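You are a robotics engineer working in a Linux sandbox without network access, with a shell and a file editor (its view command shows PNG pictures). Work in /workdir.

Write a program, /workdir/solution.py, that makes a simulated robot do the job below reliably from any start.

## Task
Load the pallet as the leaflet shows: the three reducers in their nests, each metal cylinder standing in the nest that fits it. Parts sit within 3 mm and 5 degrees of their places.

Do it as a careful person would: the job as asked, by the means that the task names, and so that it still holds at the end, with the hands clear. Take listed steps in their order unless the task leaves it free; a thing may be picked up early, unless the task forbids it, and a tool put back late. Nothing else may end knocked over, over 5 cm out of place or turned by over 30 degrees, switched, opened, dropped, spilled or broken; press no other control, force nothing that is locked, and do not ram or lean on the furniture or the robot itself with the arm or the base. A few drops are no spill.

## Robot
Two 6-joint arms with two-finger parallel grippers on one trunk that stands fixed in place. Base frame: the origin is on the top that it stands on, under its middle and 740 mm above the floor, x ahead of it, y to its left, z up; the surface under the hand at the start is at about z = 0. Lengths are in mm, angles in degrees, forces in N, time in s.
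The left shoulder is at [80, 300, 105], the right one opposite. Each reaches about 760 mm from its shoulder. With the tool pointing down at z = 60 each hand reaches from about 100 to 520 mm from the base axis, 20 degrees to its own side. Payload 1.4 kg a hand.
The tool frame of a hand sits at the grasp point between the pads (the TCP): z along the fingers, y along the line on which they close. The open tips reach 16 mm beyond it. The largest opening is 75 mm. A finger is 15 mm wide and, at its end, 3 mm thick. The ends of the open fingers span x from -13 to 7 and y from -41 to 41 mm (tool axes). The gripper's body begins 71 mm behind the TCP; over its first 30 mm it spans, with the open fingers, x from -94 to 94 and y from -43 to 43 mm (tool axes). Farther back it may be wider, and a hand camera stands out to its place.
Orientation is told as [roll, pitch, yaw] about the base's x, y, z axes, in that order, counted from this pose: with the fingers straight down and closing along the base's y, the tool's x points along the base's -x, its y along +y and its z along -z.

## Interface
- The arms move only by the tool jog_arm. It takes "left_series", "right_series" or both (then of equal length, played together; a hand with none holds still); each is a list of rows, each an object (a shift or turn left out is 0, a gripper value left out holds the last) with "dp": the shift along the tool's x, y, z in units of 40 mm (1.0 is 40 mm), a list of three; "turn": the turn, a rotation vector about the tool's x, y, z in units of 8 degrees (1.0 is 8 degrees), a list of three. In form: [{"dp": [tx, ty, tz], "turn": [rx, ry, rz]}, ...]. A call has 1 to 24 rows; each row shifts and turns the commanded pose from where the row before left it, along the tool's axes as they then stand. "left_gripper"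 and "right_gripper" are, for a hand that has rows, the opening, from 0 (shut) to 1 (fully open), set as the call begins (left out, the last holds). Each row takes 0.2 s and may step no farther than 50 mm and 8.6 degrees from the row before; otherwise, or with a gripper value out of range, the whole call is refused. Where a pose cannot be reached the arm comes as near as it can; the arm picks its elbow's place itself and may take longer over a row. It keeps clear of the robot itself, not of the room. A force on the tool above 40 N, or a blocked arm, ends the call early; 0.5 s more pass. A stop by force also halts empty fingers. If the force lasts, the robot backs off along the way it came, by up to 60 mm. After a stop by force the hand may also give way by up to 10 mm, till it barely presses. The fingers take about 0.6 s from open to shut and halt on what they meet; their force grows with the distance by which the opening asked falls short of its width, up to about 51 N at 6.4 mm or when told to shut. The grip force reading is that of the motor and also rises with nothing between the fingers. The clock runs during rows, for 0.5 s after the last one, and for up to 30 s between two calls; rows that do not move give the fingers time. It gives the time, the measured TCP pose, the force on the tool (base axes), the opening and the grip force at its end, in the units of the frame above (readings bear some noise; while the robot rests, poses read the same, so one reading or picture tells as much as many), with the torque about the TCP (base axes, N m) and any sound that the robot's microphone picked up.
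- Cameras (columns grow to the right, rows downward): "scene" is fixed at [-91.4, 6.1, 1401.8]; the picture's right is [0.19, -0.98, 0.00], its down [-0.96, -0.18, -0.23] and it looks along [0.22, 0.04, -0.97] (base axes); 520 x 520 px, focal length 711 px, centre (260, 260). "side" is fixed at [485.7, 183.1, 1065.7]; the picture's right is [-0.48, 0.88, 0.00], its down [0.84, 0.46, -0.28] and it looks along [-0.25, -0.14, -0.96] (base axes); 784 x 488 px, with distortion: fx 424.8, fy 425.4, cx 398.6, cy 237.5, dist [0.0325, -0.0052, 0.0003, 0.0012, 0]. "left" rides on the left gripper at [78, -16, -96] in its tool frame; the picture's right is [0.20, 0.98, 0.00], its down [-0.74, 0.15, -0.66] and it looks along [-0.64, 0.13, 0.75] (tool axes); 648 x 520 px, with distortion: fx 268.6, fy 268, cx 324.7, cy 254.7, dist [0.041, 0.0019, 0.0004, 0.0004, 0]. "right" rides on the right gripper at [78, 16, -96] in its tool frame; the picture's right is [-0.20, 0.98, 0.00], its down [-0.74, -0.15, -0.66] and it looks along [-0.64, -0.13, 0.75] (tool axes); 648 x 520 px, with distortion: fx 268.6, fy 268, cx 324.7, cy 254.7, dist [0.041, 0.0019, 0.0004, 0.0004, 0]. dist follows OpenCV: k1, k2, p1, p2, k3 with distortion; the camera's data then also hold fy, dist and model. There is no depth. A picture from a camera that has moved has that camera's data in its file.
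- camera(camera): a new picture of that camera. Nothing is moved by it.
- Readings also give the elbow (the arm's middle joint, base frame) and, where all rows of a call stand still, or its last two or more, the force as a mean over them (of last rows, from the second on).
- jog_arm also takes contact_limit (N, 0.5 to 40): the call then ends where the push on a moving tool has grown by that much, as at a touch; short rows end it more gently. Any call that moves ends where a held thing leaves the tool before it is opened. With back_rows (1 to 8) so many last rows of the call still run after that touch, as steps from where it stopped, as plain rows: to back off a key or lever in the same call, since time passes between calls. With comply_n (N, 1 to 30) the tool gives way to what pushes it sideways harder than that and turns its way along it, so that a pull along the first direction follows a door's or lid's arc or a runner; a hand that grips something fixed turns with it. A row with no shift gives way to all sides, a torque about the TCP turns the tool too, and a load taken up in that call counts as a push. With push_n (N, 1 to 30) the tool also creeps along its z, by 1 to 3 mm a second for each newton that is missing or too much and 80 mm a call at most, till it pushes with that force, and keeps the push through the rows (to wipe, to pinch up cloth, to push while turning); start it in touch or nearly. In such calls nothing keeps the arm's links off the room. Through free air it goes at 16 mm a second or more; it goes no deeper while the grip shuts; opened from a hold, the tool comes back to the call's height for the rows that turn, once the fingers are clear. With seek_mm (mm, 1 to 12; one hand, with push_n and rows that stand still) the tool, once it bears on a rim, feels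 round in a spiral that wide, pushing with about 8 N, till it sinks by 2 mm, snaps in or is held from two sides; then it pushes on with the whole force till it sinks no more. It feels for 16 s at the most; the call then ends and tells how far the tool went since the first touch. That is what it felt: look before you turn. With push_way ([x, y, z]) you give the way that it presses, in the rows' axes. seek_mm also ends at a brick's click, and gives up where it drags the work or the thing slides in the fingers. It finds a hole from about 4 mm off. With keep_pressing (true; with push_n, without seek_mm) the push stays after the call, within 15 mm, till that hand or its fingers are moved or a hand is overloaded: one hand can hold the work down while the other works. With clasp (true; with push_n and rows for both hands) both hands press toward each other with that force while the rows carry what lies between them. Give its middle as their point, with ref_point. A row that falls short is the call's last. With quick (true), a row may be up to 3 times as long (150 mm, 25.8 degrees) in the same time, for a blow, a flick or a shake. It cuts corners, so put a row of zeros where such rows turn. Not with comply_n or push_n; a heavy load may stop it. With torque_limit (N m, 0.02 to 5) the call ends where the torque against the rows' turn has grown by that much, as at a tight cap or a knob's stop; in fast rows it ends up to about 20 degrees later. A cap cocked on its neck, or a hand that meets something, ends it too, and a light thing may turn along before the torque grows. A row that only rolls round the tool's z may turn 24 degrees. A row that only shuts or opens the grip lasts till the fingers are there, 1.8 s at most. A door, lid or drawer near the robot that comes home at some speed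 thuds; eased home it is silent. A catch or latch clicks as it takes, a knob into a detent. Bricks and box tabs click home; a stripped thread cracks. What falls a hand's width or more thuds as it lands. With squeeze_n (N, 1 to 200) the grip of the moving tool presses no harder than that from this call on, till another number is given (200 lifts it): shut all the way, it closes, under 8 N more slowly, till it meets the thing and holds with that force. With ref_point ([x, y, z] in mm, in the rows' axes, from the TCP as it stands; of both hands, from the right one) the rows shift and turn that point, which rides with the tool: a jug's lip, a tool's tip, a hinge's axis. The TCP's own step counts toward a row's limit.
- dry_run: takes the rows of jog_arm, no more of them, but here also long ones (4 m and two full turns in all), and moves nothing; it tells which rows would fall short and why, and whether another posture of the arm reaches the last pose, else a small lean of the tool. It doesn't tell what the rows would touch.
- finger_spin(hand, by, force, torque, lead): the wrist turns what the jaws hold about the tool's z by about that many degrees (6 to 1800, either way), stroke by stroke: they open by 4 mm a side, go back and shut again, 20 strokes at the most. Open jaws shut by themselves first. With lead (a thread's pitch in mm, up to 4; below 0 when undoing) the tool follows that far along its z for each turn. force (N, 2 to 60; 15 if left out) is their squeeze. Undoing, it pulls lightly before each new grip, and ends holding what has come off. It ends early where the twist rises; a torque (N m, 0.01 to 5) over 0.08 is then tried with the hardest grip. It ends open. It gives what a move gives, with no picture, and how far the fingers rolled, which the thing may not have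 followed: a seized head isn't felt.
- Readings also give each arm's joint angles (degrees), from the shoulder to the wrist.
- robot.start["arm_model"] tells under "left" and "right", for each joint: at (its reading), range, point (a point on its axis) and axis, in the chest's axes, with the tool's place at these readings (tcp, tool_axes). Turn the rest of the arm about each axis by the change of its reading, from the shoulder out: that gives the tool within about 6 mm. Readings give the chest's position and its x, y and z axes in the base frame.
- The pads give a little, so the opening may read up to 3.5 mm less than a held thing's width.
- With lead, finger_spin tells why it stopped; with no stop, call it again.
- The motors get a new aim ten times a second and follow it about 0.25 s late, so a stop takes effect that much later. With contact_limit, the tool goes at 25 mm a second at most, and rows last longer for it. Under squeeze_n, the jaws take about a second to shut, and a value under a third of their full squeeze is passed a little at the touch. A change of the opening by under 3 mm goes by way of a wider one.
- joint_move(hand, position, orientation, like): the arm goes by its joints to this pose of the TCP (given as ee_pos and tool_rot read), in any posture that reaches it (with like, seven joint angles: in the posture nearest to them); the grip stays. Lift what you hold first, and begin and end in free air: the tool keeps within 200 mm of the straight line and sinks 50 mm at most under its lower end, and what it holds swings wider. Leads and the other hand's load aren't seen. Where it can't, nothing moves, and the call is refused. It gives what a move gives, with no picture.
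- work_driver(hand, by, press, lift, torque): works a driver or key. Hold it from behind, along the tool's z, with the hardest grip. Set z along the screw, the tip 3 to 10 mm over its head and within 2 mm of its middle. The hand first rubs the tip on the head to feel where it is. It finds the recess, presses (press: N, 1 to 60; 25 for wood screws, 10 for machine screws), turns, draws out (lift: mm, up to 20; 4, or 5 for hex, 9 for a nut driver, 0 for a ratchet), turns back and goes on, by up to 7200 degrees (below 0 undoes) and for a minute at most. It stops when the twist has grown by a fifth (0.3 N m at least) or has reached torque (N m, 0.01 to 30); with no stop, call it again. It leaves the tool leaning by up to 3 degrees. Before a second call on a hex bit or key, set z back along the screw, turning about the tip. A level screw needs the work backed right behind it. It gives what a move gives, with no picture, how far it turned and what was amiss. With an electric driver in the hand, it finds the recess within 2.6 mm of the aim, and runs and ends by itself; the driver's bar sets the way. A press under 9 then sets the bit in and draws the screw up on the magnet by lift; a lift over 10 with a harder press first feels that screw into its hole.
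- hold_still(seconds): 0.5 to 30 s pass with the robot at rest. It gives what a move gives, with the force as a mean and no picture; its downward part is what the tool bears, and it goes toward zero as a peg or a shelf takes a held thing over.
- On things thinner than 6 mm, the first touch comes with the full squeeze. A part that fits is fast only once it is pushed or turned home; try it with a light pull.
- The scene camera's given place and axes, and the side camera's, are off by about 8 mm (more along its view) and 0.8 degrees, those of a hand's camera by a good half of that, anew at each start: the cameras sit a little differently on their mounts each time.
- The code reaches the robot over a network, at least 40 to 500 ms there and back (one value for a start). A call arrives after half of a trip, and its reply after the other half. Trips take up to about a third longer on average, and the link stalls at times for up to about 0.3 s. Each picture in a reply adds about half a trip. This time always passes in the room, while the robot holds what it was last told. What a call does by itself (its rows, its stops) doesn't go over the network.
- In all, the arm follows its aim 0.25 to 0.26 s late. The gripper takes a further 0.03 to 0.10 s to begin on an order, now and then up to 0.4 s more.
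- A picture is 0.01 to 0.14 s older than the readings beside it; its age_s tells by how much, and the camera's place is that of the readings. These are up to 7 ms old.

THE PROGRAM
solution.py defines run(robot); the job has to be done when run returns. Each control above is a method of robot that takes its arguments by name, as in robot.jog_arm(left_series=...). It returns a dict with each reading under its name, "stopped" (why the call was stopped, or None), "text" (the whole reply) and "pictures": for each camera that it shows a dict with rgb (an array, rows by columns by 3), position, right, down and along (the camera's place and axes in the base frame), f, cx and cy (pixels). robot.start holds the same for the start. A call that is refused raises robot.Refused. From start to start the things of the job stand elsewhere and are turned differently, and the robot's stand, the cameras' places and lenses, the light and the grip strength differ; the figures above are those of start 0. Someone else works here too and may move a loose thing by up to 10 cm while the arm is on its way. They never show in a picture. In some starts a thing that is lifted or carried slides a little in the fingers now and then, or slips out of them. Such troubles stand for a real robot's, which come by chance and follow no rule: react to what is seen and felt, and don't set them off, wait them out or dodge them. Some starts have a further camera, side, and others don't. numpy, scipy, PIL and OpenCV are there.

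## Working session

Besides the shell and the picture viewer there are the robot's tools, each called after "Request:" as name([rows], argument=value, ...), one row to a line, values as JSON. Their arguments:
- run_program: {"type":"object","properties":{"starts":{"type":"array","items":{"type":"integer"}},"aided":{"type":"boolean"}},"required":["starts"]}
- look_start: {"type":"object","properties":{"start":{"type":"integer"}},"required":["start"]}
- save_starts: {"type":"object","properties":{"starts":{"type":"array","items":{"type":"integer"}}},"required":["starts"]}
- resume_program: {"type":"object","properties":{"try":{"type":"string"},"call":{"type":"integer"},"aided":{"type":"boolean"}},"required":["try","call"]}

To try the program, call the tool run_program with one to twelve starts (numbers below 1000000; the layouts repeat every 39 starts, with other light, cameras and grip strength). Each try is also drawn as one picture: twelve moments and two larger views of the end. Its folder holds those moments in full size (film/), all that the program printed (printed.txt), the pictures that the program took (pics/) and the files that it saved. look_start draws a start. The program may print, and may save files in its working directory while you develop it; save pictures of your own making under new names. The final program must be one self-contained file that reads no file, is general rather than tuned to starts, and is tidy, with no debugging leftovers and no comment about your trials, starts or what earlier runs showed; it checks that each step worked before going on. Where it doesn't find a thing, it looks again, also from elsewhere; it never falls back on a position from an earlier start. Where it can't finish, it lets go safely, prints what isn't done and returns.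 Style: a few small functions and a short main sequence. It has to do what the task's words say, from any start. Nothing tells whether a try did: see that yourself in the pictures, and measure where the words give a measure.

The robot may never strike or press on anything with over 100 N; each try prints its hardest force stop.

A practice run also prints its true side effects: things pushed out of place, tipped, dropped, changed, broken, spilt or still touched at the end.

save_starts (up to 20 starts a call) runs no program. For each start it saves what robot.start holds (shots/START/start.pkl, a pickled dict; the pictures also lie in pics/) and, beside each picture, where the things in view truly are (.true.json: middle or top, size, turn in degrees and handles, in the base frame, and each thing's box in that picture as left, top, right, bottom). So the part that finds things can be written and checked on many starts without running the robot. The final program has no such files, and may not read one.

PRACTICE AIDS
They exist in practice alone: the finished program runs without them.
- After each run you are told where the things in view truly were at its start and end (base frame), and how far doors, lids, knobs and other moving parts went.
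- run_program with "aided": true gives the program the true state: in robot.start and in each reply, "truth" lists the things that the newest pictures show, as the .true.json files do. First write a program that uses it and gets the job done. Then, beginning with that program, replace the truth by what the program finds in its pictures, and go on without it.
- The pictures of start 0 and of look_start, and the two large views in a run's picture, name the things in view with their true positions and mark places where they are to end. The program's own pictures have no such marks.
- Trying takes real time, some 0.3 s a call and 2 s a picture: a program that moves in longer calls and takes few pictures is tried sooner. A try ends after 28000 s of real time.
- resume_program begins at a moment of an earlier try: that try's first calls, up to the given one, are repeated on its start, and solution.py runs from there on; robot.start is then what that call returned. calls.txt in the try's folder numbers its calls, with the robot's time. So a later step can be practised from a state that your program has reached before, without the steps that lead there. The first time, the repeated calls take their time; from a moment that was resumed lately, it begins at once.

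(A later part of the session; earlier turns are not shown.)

View /workdir/view/a.png

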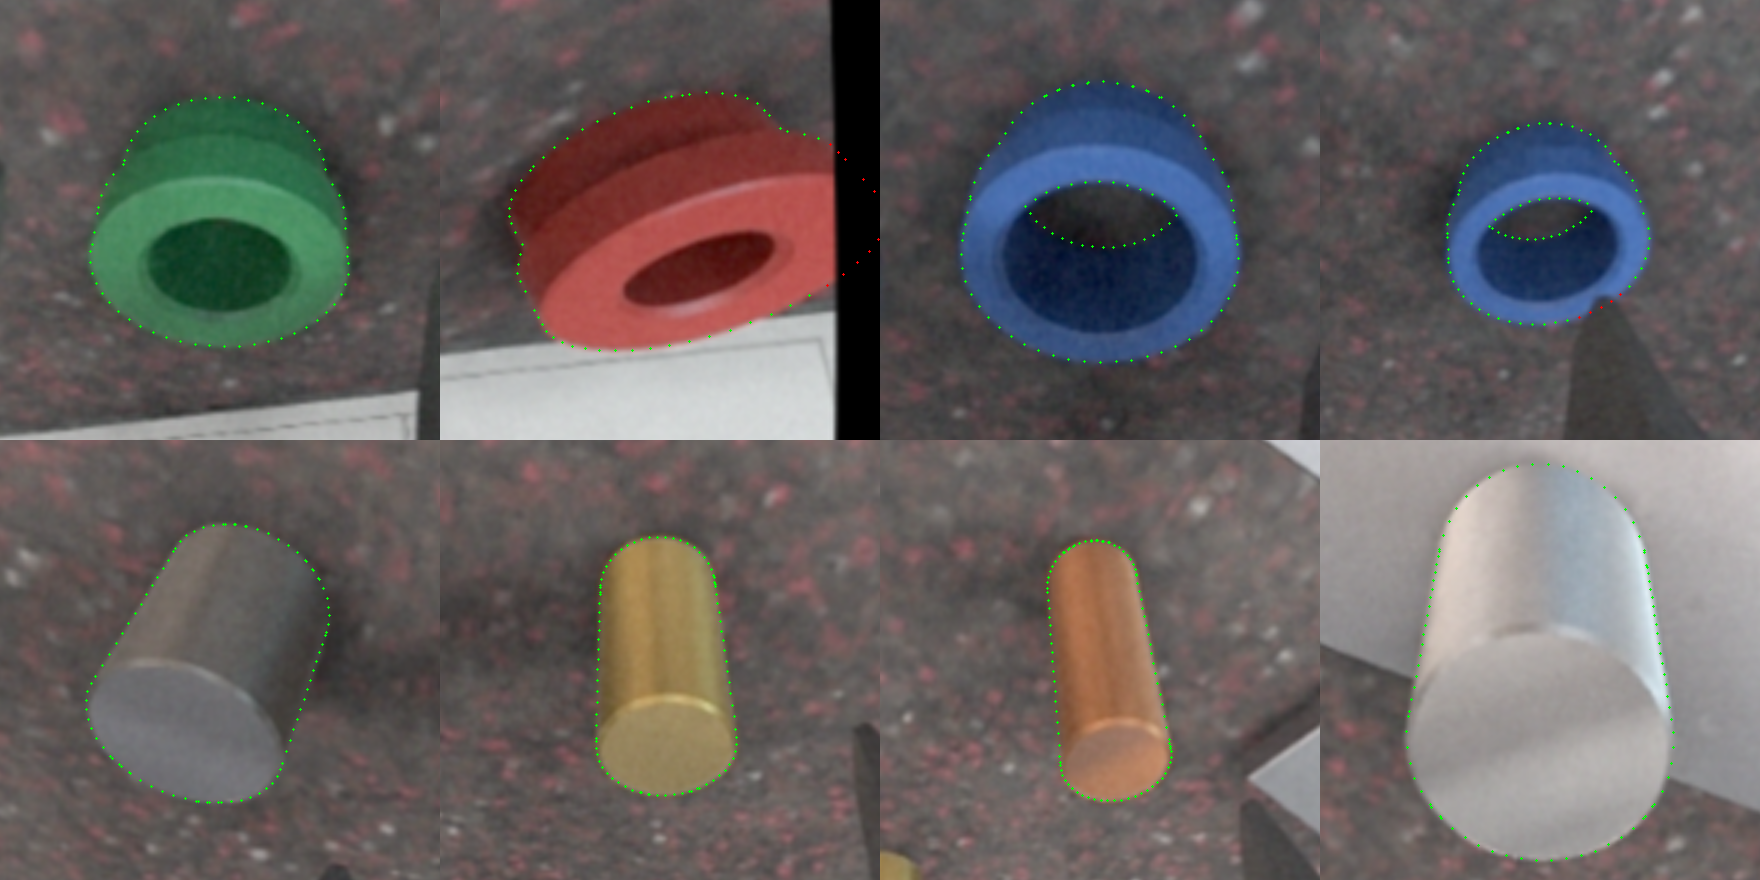

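```bash
cd /workdir && ls -la . src dev runs && cat src/10_geometry.py src/20_shapes.py
```

```text
.:
total 44
drwxr-xr-x  9 agent agent 4096 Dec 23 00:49 .
drwxr-xr-x 22 root  root  4096 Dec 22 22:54 ..
drwxr-xr-x  2 agent agent 4096 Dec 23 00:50 dev
drwxr-xr-x  2 agent agent 4096 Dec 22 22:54 pics
drwxr-xr-x 10 agent agent 4096 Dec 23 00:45 runs
drwxr-xr-x 42 agent agent 4096 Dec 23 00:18 shots
-rw-r--r--  1 agent agent 3936 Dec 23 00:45 solution.py
drwxr-xr-x  2 agent agent 4096 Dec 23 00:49 src
drwxr-xr-x  3 agent agent 4096 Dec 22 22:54 start0
drwxr-xr-x  2 agent agent 4096 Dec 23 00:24 view

dev:
total 268
drwxr-xr-x 2 agent agent   4096 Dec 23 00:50 .
drwxr-xr-x 9 agent agent   4096 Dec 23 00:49 ..
-rw-r--r-- 1 agent agent   1710 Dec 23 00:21 arm.py
-rw-r--r-- 1 agent agent     40 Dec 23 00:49 build.sh
-rw-r--r-- 1 agent agent 174913 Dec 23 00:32 cal1.pkl
-rw-r--r-- 1 agent agent   1497 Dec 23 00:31 cal1.py
-rw-r--r-- 1 agent agent   1659 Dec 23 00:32 cal2.py
-rw-r--r-- 1 agent agent   1419 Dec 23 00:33 cal3.py
-rw-r--r-- 1 agent agent    712 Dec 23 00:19 cam.py
-rw-r--r-- 1 agent agent   2829 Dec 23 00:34 exp2.py
-rw-r--r-- 1 agent agent   3355 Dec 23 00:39 exp3.py
-rw-r--r-- 1 agent agent   1751 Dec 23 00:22 exp_base.py
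-rw-r--r-- 1 agent agent   2094 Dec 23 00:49 fing.py
-rw-r--r-- 1 agent agent   1424 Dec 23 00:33 fr.py
-rw-r--r-- 1 agent agent   7005 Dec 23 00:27 geo.py
-rw-r--r-- 1 agent agent    819 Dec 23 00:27 geo2.py
-rw-r--r-- 1 agent agent   1834 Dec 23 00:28 ik.py
-rw-r--r-- 1 agent agent    743 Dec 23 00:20 kin.py
-rw-r--r-- 1 agent agent    692 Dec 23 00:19 leaf.py
-rw-r--r-- 1 agent agent    642 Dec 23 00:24 m.py
-rw-r--r-- 1 agent agent   1111 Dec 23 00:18 mont.py
-rw-r--r-- 1 agent agent   2206 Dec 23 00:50 parts.py
-rw-r--r-- 1 agent agent    943 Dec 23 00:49 sol.py
-rw-r--r-- 1 agent agent   2043 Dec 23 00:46 tri.py

runs:
total 40
drwxr-xr-x 10 agent agent 4096 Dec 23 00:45 .
drwxr-xr-x  9 agent agent 4096 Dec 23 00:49 ..
drwxr-xr-x  3 agent agent 4096 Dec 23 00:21 003_start11
drwxr-xr-x  4 agent agent 4096 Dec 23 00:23 004_start0
drwxr-xr-x  4 agent agent 4096 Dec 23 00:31 005_start1
drwxr-xr-x  4 agent agent 4096 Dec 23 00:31 005_start14
drwxr-xr-x  4 agent agent 4096 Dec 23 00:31 005_start7
drwxr-xr-x  4 agent agent 4096 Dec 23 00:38 006_start7
drwxr-xr-x  4 agent agent 4096 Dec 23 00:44 007_start7
drwxr-xr-x  4 agent agent 4096 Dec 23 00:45 008_start14

src:
total 32
drwxr-xr-x 2 agent agent 4096 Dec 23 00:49 .
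drwxr-xr-x 9 agent agent 4096 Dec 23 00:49 ..
-rw-r--r-- 1 agent agent 4114 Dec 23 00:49 10_geometry.py
-rw-r--r-- 1 agent agent 6193 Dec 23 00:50 20_shapes.py
-rw-r--r-- 1 agent agent 7785 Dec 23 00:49 30_view.py
"""Loads the pallet as its leaflet shows.

Both hand cameras are first calibrated on the pallet's nests. Each part is then found by its outline and
colour, gripped, lined up over its nest by sight, lowered in and checked. Lengths are in mm, angles in degrees.
"""
from dataclasses import dataclass

import cv2
import numpy as np
from scipy.ndimage import map_coordinates, maximum_filter
from scipy.optimize import least_squares
from scipy.spatial.transform import Rotation

inv, norm = np.linalg.inv, np.linalg.norm


# ---------------------------------------------------------------- poses

def pose(position=(0, 0, 0), turn=(0, 0, 0)):
    """The 4 x 4 pose with this position and rotation vector."""
    result = np.eye(4)
    result[:3, :3] = cv2.Rodrigues(np.radians(np.asarray(turn, float)))[0]
    result[:3, 3] = position
    return result


def flat_pose(x, y, yaw=0.0, z=0.0):
    return pose((x, y, z), (0, 0, yaw))


def rotation_vector(frame):
    return Rotation.from_matrix(frame[:3, :3]).as_rotvec(degrees=True)


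def apply(frame, points):
    return np.asarray(points) @ frame[:3, :3].T + frame[:3, 3]


def bearing(vector):
    return np.degrees(np.arctan2(vector[1], vector[0]))


def unit(vectors):
    return vectors / (norm(vectors, axis=-1, keepdims=True) + 1e-9)


def wrapped(angle):
    return (angle + 180) % 360 - 180


# ---------------------------------------------------------------- the arms' kinematics

SIDES = {"left": 1, "right": -1}
FINGERS_DOWN = np.diag([-1.0, 1, -1, 1])
LOWEST = np.array([-148, -88, 2, -88, 2, -118.0])
HIGHEST = np.array([173, 118, 175, 88, 178, 118.0])
SHOULDER_OUT, UPPER_ARM, FOREARM, WRIST_DROP = 20.0, 264.0, (245.0, 60.0), 74.0
WRIST_IN_TOOL = np.array([-44.0, 0, -166.3])


def arm_base(side):
    return np.array([60.0, 300.0 * SIDES[side], 105.0])


def tool_pose(position, yaw, tilt):
    """Fingers down, turned by yaw, and leaning so that they point ahead by tilt."""
    return pose(position, (0, 0, yaw)) @ pose(turn=(0, -tilt, 0)) @ FINGERS_DOWN


def links(side, joints):
    """The frames of shoulder, elbow, forearm's end, wrist and tool."""
    sign = SIDES[side]
    shoulder = pose(arm_base(side), (0, 0, -sign * joints[0])) @ pose((SHOULDER_OUT, 0, 0), (0, joints[1], 0))
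    elbow = shoulder @ pose((0, 0, UPPER_ARM), (0, joints[2] - 90, 0))
    forearm = elbow @ pose((FOREARM[0], 0, FOREARM[1]), (0, joints[3] - 90, 0))
    wrist = forearm @ pose((0, 0, -WRIST_DROP), (sign * (joints[4] - 90), 0, 0))
    tool = wrist @ pose(turn=(0, 0, sign * joints[5])) @ FINGERS_DOWN @ pose(-WRIST_IN_TOOL)
    return shoulder, elbow, forearm, wrist, tool


def forward(side, joints):
    return links(side, joints)[-1]


def inverse(side, tool):
    """The joint angles for a tool pose; they are NaN where it is too far away."""
    sign = SIDES[side]
    wrist = apply(tool, WRIST_IN_TOOL) - arm_base(side)
    swing = bearing(wrist)
    in_plane = flat_pose(0, 0, -swing) @ tool
    pitch, lean = np.arctan2(-in_plane[0, 2], -in_plane[2, 2]), np.degrees(np.arcsin(in_plane[1, 2]))
    roll = bearing((pose(turn=(-lean, 0, 0)) @ pose(turn=(0, -np.degrees(pitch), 0)) @ in_plane @ FINGERS_DOWN)[:, 0])
    out = norm(wrist[:2]) - SHOULDER_OUT + WRIST_DROP * np.sin(pitch)
    up = wrist[2] + WRIST_DROP * np.cos(pitch)
    forearm = np.hypot(*FOREARM)
    cosine = (out ** 2 + up ** 2 - UPPER_ARM ** 2 - forearm ** 2) / (2 * UPPER_ARM * forearm)
    if abs(cosine) > 1:
        return np.full(6, np.nan)
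    bend = np.arccos(cosine)
    shoulder = np.degrees(np.arctan2(out, up) - np.arctan2(forearm * np.sin(bend), UPPER_ARM + forearm * cosine))
    elbow = np.degrees(bend + np.arctan2(FOREARM[1], FOREARM[0]))
    return np.array([-sign * swing, shoulder, elbow, np.degrees(pitch) + 180 - shoulder - elbow,
                     90 + sign * lean, sign * roll])


def joint_room(joints):
    """How far the joints are from their stops and the elbow from being straight; negative if out of reach."""
    if np.isnan(joints).any():
        return -90.0
    return min((joints - LOWEST).min(), (HIGHEST - joints).min(), (joints[2] - 24) / 2)


# ---------------------------------------------------------------- the things of the job
# A tube is (x, y, inner radius, outer radius, bottom, top) in its thing's frame, whose origin is on the table.
# An outline is an array of edge points, each with its place, its tangent and the way out of the material.

UP = np.array([0, 0, 1.0])
PLATE_TOP, NEST_TOP, NEST_BORE, NEST_RADIUS, CHAMFER = 8.0, 26.0, 25.7, 33.4, 2.0
PLATE_LENGTH, PLATE_WIDTH, BAR_WIDTH, BAR_TOP = 385.0, 109.4, 24.0, 32.0
NESTS = {letter: np.array([-116.5 + 83 * i, 8.0, PLATE_TOP]) for i, letter in enumerate("ABCD")}
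LEAFLET_WIDTH, LEAFLET_DEPTH, LEAFLET_HEIGHT, LEAFLET_LEAN = 420.0, 193.0, 265.0, 138.0


@dataclass(frozen=True)
class Part:
    name: str
    nest: str
    radius: float
    height: float
    hue: tuple = None    # from, to; None for grey metal
    bore: float = 0.0    # radius of a reducer's hole

    @property
    def tubes(self):
        top, radius, bore = self.height, self.radius, self.bore
        if bore:
            return np.array([(0, 0, bore, 24, 0, 1), (0, 0, bore, 25, 1, 18), (0, 0, bore, radius, 18, top - CHAMFER),
                             (0, 0, bore + CHAMFER, radius, top - CHAMFER, top)])
        return np.array([(0, 0, 0, radius - 1, 0, 1), (0, 0, 0, radius, 1, top - 1), (0, 0, 0, radius - 1, top - 1, top)])


# In the order of the leaflet's steps; nest A is the one beside the yellow bar.
PARTS = [Part("blue reducer", "A", 29, 32, (195, 250), bore=20.7),
         Part("red reducer", "B", 29, 32, (-20, 12), bore=13.2),
         Part("green reducer", "D", 29, 32, (105, 170), bore=16.7),
         Part("steel cylinder", "A", 20, 58),
         Part("copper cylinder", "B", 12.5, 75, (10, 32)),
         Part("aluminium cylinder", "C", 25, 70),
         Part("brass cylinder", "D", 16, 65, (32, 62))]
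NEST_TUBES = np.array([(x, y, NEST_BORE + widened, NEST_RADIUS, bottom, top) for x, y, _ in NESTS.values()
                       for widened, bottom, top in ((0, PLATE_TOP, NEST_TOP - CHAMFER),
                                                    (CHAMFER, NEST_TOP - CHAMFER, NEST_TOP))])


def circle(centre, radius, outward=(1, 1), count=48, span=360):
    """A level arc around the x axis' direction; outward gives the way out as (radial, up)."""
    angles = np.radians((np.arange(count) + 0.5) / count * span - span / 2)
    radial = np.c_[np.cos(angles), np.sin(angles), np.zeros(count)]
    return np.stack([centre + radius * radial, np.cross(UP, radial), outward[0] * radial + outward[1] * UP], 1)


def segment(start, end, outward, count):
    start, end = np.array(start, float), np.array(end, float)
    places = start + (np.arange(count)[:, None] + 0.5) / count * (end - start)
    return np.stack(np.broadcast_arrays(places, unit(end - start), np.array(outward, float)), 1)


def crosses(points, eye, tubes, since=0.0):
    """Which lines from these points to the eye pass through a tube; since < 0 prolongs them behind the points."""
    x, y, inner, outer, bottom, top = np.reshape(tubes, (-1, 6)).T[:, :, None]
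    dx, dy, dz = (eye - points).T + 1e-9
    x, y = points[:, 0] - x, points[:, 1] - y
    ends = (bottom - points[:, 2]) / dz, (top - points[:, 2]) / dz
    first, last = np.maximum(np.minimum(*ends), since), np.minimum(np.maximum(*ends), 1)
    nearest = np.clip(-(x * dx + y * dy) / (dx ** 2 + dy ** 2), first, last)
    at_first, at_last, least = (np.hypot(x + t * dx, y + t * dy) for t in (first, last, nearest))
    return ((first < last) & (least < outer) & (np.maximum(at_first, at_last) > inner)).any(0)


def silhouette(tubes, eye):
    """The edges at which these tubes stand out against what is behind them."""
    edges = []
    for x, y, inner, outer, bottom, top in tubes:
        for radius, outward in ((outer, 1), (inner, -1))[:2 if inner else 1]:
            edges += [circle((x, y, bottom), radius, (outward, -1)), circle((x, y, top), radius, (outward, 1))]
        to_eye = eye[:2] - (x, y)
        if norm(to_eye) > outer and top - bottom > 5:
            for turn in np.array([-1, 1]) * np.arccos(outer / norm(to_eye)) + np.radians(bearing(to_eye)):
                out = np.array([np.cos(turn), np.sin(turn), 0])
                edges.append(segment(outer * out + (x, y, bottom), outer * out + (x, y, top), out, int(top - bottom) // 4))
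    edges = np.concatenate(edges)
    return edges[~crosses(edges[:, 0] + 0.05 * edges[:, 2], eye, tubes, since=-1)]


def pallet_outline(eye):
    """The nests' silhouettes, the plate's far edges and the bar's foot, all pointing to their brighter side."""
    end, half, bar = PLATE_LENGTH / 2, PLATE_WIDTH / 2, BAR_WIDTH - PLATE_LENGTH / 2
    edges = [silhouette(NEST_TUBES, eye)]
    for y in (-half, half):
        if eye[1] * np.sign(y) < half:
            edges.append(segment((bar, y, PLATE_TOP), (end, y, PLATE_TOP), (0, -np.sign(y), 0), 40))
    if eye[0] < end:
        edges.append(segment((end, -half, PLATE_TOP), (end, half, PLATE_TOP), (-1, 0, 0), 12))
    if eye[0] > bar:
        edges.append(segment((bar, -half, PLATE_TOP), (bar, half, PLATE_TOP), (1, 0, 0), 12))
    edges = np.concatenate(edges)
    return edges[~crosses(edges[:, 0] + 0.05 * edges[:, 2] + 0.1 * UP, eye, NEST_TUBES)]


# The finger's cross-sections in the tool frame: z, x of its front edge, thickness. Its back edge is straight.
FINGER_BACK, FINGER_TIP = 7.7, 16.0
FINGER = np.array([(12.3, -7.2, 1.8), (6.3, -12.9, 2.9), (-3.7, -20.8, 4.6), (-13.7, -27.4, 6.3), (-28.7, -37.7, 12.2),
                   (-52, -68, 24), (-71, -94, 24)])


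def finger_corners(width, sign):
    """The four corners of each cross-section of one finger."""
    return np.array([[(x, sign * (width / 2 + y), z) for x in (FINGER_BACK, front) for y in (0, thickness)]
                     for z, front, thickness in FINGER])


def finger_outline(width):
    edges = []
    for sign in (-1, 1):
        corners = finger_corners(width, sign)
        edges.append(segment(corners[0, 0], corners[0, 1], (1, 0, 1), 3))
        for near, far in zip(corners[:4], corners[1:5]):
            edges += [segment(near[1], far[1], (0, sign, 0), 6), segment(near[2], far[2], (0, -sign, 0), 6)]
    return np.concatenate(edges)
```

```bash
cd /workdir && cat src/30_view.py dev/sol.py dev/cam.py dev/m.py dev/build.sh
```

```text
# ---------------------------------------------------------------- pictures

@dataclass
class Fit:
    frame: np.ndarray     # the pose at which the outline lies on the picture's edges
    share: float          # how much of the visible outline found its edge
    count: int            # how many of its points did
    weight: np.ndarray    # information matrix of a small shift and turn of that pose


def camera_pose(picture):
    frame = pose(picture["position"])
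    axes = np.array([picture["right"], picture["down"], picture["along"]])
    frame[:3, :3] = Rotation.from_matrix(axes.T).as_matrix()
    return frame


class View:
    """An undistorted picture, the pose of its camera and a mask of what the robot itself hides in it."""

    def __init__(self, picture):
        self.focal = np.array([picture["f"], picture.get("fy", picture["f"])])
        self.centre = np.array([picture["cx"], picture["cy"]])
        matrix = np.array([[self.focal[0], 0, self.centre[0]], [0, self.focal[1], self.centre[1]], [0, 0, 1]])
        distortion = np.array(picture.get("dist", np.zeros(5)), float)
        rgb = np.asarray(picture["rgb"], np.float32)
        self.image = cv2.GaussianBlur(cv2.undistort(rgb, matrix, distortion), (0, 0), 0.6)
        inside = cv2.undistort(np.ones(rgb.shape[:2], np.uint8), matrix, distortion)
        self.hidden = 1 - cv2.erode(inside, np.ones((7, 7)), borderValue=0)
        self.pose = camera_pose(picture)

    @property
    def eye(self):
        return self.pose[:3, 3]

    def pixels(self, points):
        local = apply(inv(self.pose), points)
        depth = np.maximum(local[..., 2:], 1e-3)
        return np.clip(local[..., :2] / depth * self.focal + self.centre, -1e4, 1e4)

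    def sample(self, layer, pixels):
        """The layer's values at the nearest pixels; the picture's border stands for all beyond it."""
        index = np.rint(pixels).astype(int)
        return layer[index[..., 1].clip(0, layer.shape[0] - 1), index[..., 0].clip(0, layer.shape[1] - 1)]

    def hide(self, corners, margin=3):
        """Masks the convex body with these corners."""
        corners = np.reshape(corners, (-1, 3))
        corners = corners[apply(inv(self.pose), corners)[:, 2] > 15]
        if len(corners) > 2:
            hull = cv2.convexHull(self.pixels(corners).astype(np.int32))
            cv2.fillConvexPoly(self.hidden, hull, 1)
            cv2.polylines(self.hidden, [hull], True, 1, 2 * margin + 1)

    def project(self, edges):
        """Pixels and outward normals of an outline given in the base frame."""
        pixels = self.pixels(edges[..., 0, :])
        along = unit(self.pixels(edges[..., 0, :] + 0.1 * edges[..., 1, :]) - pixels)
        normals = along[..., ::-1] * (-1, 1)
        outward = self.pixels(edges[..., 0, :] + 0.1 * edges[..., 2, :]) - pixels
        return pixels, normals * np.where((outward * normals).sum(-1, keepdims=True) < 0, -1, 1)

    def edge_field(self, blur):
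        """Each pixel's edge direction as a doubled angle, near 1 in size on clean edges of any contrast."""
        shade = np.log(self.image + 25)
        gradient = cv2.Sobel(shade, -1, 1, 0, scale=1 / 8) + 1j * cv2.Sobel(shade, -1, 0, 1, scale=1 / 8)
        square = (gradient ** 2).mean(2)
        layers = cv2.GaussianBlur(np.dstack([square.real, square.imag, (abs(gradient) ** 2).mean(2)]), (0, 0), 1)
        field = cv2.GaussianBlur(layers[..., :2] / (layers[..., 2:] + 0.02 ** 2), (0, 0), blur)
        return (field[..., 0] + 1j * field[..., 1]) * (1 - self.hidden)

    def agreement(self, field, edges):
        """For each point of an outline, how well the picture's edges run along it, and whether it is in view."""
        pixels = self.pixels(edges[..., 0, :])
        along = unit(self.pixels(edges[..., 0, :] + edges[..., 1, :]) - pixels)
        agrees = -(self.sample(field, pixels) * (along[..., 0] - 1j * along[..., 1]) ** 2).real
        return agrees, self.sample(self.hidden, pixels) == 0

    def search(self, outline, frame, pivot, ranges, blur):
        """The pose near frame at which the outline agrees best; ranges lists the shifts and turns about pivot to try."""
        changes = np.stack(np.meshgrid(*ranges), -1).reshape(-1, 6)
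        frames = np.array([pivot @ pose(by[:3], by[3:]) @ inv(pivot) @ frame for by in changes])
        edges, field = outline(apply(inv(frame), self.eye)), self.edge_field(blur)
        return frames[np.argmax([self.agreement(field, placed(tried, edges))[0].sum() for tried in frames])]

    def nearest_edges(self, pixels, normals, reach, signed):
        """How far along each normal the best edge lies, and its contrast. Signed edges get brighter outward."""
        steps = np.arange(-reach - 1, reach + 1.1, 0.5)
        across = normals[:, None, None, ::-1] * (-1, 1) * np.arange(-2, 3)[:, None]
        places = pixels[:, None, None] + normals[:, None, None] * steps[:, None, None] + across
        profile = np.stack([map_coordinates(layer, [places[..., 1], places[..., 0]], order=1, mode="nearest").mean(2)
                            for layer in np.moveaxis(self.image, 2, 0)], -1)
        slope, steps = profile[:, 2:] - profile[:, :-2], steps[1:-1]
        slope = slope.mean(2) if signed else norm(slope, axis=2) / np.sqrt(3)
        peaks = (slope[:, 1:-1] >= slope[:, :-2]) & (slope[:, 1:-1] >= slope[:, 2:])
        best = np.argmax(peaks * slope[:, 1:-1] * np.exp(-(steps[1:-1] / reach) ** 2), 1) + 1
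        before, peak, after = (slope[np.arange(len(best)), best + i] for i in (-1, 0, 1))
        shift = np.clip((before - after) / np.minimum(before - 2 * peak + after, -1e-6) / 4, -0.5, 0.5)
        return steps[best] + shift, peak * peaks.any(1)

    def fit(self, outline, frame, doubt, pivot=None, reaches=(6, 4, 3, 2, 2), signed=False, in_front=()):
        """Moves a thing from frame till its outline lies on the picture's edges.

        outline gives the edges for an eye in the thing's frame. doubt tells how far frame may be off, as shifts
        along and turns about the axes of pivot. in_front lists tubes in the base frame that may hide it.
        """
        pivot = frame if pivot is None else pivot
        doubt, change = np.array(doubt, float), np.zeros(6)

        def moved(by):
            return pivot @ pose(by[:3], by[3:]) @ inv(pivot) @ frame

        for reach in reaches:
            local = outline(apply(inv(moved(change)), self.eye))
            edges = placed(moved(change), local)
            pixels, normals = self.project(edges)
            seen = (self.sample(self.hidden, pixels) == 0) & ~crosses(edges[:, 0], self.eye, in_front)
            if seen.sum() < 12:
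                return Fit(frame, 0.0, 0, np.zeros((6, 6)))
            points, pixels, normals = local[seen, 0], pixels[seen], normals[seen]
            offsets, contrast = self.nearest_edges(pixels, normals, reach, signed)
            slopes = np.stack([((self.pixels(apply(moved(change + 0.01 * step), points)) - pixels) * normals).sum(1)
                               for step in np.eye(6)], 1) / 0.01
            step, misses = np.zeros(6), offsets
            for scale in np.geomspace(reach, max(reach / 5, 0.5), 6):
                weights = np.clip((contrast - 2) / 6, 0, 1) / (1 + (misses / scale) ** 2) ** 2 / max(scale, 0.7) ** 2
                weight = slopes.T * weights @ slopes
                step = np.linalg.solve(weight + np.diag(doubt ** -2), slopes.T @ (weights * offsets) - change / doubt ** 2)
                misses = offsets - slopes @ step
            change += step
        found = (abs(misses) < 0.8) & (contrast > 3)
        return Fit(moved(change), found.mean(), found.sum(), weight)


def placed(frame, edges):
    result = edges @ frame[:3, :3].T
    result[..., 0, :] += frame[:3, 3]
    return result


import glob as _g
exec(compile(''.join(open(f).read() for f in sorted(_g.glob('/workdir/src/*.py'))),'/workdir/solution.py','exec'))
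import pickle
np.set_printoptions(suppress=True,linewidth=200,precision=2)
def overlay(view,edges,im=None,sc=1,col=(0,255,0)):
    if im is None: im=cv2.resize((255*(view.image[:,:,::-1].clip(0,255)/255)**.7).astype(np.uint8),None,fx=sc,fy=sc,interpolation=cv2.INTER_CUBIC)
    px=view.pixels(edges[:,0]);hid=view.sample(view.hidden,px)
    for p,h in zip(px,hid): cv2.circle(im,(int((p[0]+.5)*sc),int((p[1]+.5)*sc)),1 if sc>1 else 0,(0,0,255) if h else col,-1)
    return im
def sheet(ims,cols,name='a'):
    H=max(i.shape[0] for i in ims);W=max(i.shape[1] for i in ims)
    ims=[cv2.copyMakeBorder(i,0,H-i.shape[0],0,W-i.shape[1],0) for i in ims]
    while len(ims)%cols: ims.append(ims[0]*0)
    cv2.imwrite(f'/workdir/view/{name}.png',np.vstack([np.hstack(ims[i:i+cols]) for i in range(0,len(ims),cols)]))
import pickle, numpy as np, cv2, json
def load(s): return pickle.load(open(f'/workdir/shots/{s}/start.pkl','rb'))
def truth(s):
    d=load(s); T={}
    for c in d['pictures']:
        for t in json.load(open(f'/workdir/shots/{s}/pics/000_{c}.true.json'))['things']: T[t['name'].split()[0]]=t
    return T
def proj(p,X):
    X=np.asarray(X,float)
    R=np.array([p['right'],p['down'],p['along']])
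    c=(X-np.array(p['position']))@R.T
    x=c[...,0]/c[...,2]; y=c[...,1]/c[...,2]
    if 'dist' in p:
        k1,k2,p1,p2,k3=p['dist']; r2=x*x+y*y; g=1+k1*r2+k2*r2*r2+k3*r2**3
        x,y=x*g+2*p1*x*y+p2*(r2+2*x*x), y*g+p1*(r2+2*y*y)+2*p2*x*y
    return np.stack([p['f']*x+p['cx'],p.get('fy',p['f'])*y+p['cy']],-1)
import sys,cv2,numpy as np
# usage: m.py out cols scale files...
out,cols,sc=sys.argv[1],int(sys.argv[2]),float(sys.argv[3])
ims=[]
for f in sys.argv[4:]:
    im=cv2.imread(f); im=cv2.resize(im,None,fx=sc,fy=sc,interpolation=cv2.INTER_AREA if sc<1 else cv2.INTER_CUBIC)
    cv2.putText(im,f.split('/')[-1][:-4],(4,16),0,.5,(0,255,255),1); ims.append(im)
H=max(i.shape[0] for i in ims);W=max(i.shape[1] for i in ims)
ims=[cv2.copyMakeBorder(i,0,H-i.shape[0],0,W-i.shape[1],0) for i in ims]
while len(ims)%cols: ims.append(ims[0]*0)
cv2.imwrite('/workdir/view/'+out+'.png',np.vstack([np.hstack(ims[i:i+cols]) for i in range(0,len(ims),cols)]))
cd /workdir; cat src/*.py > solution.py
```

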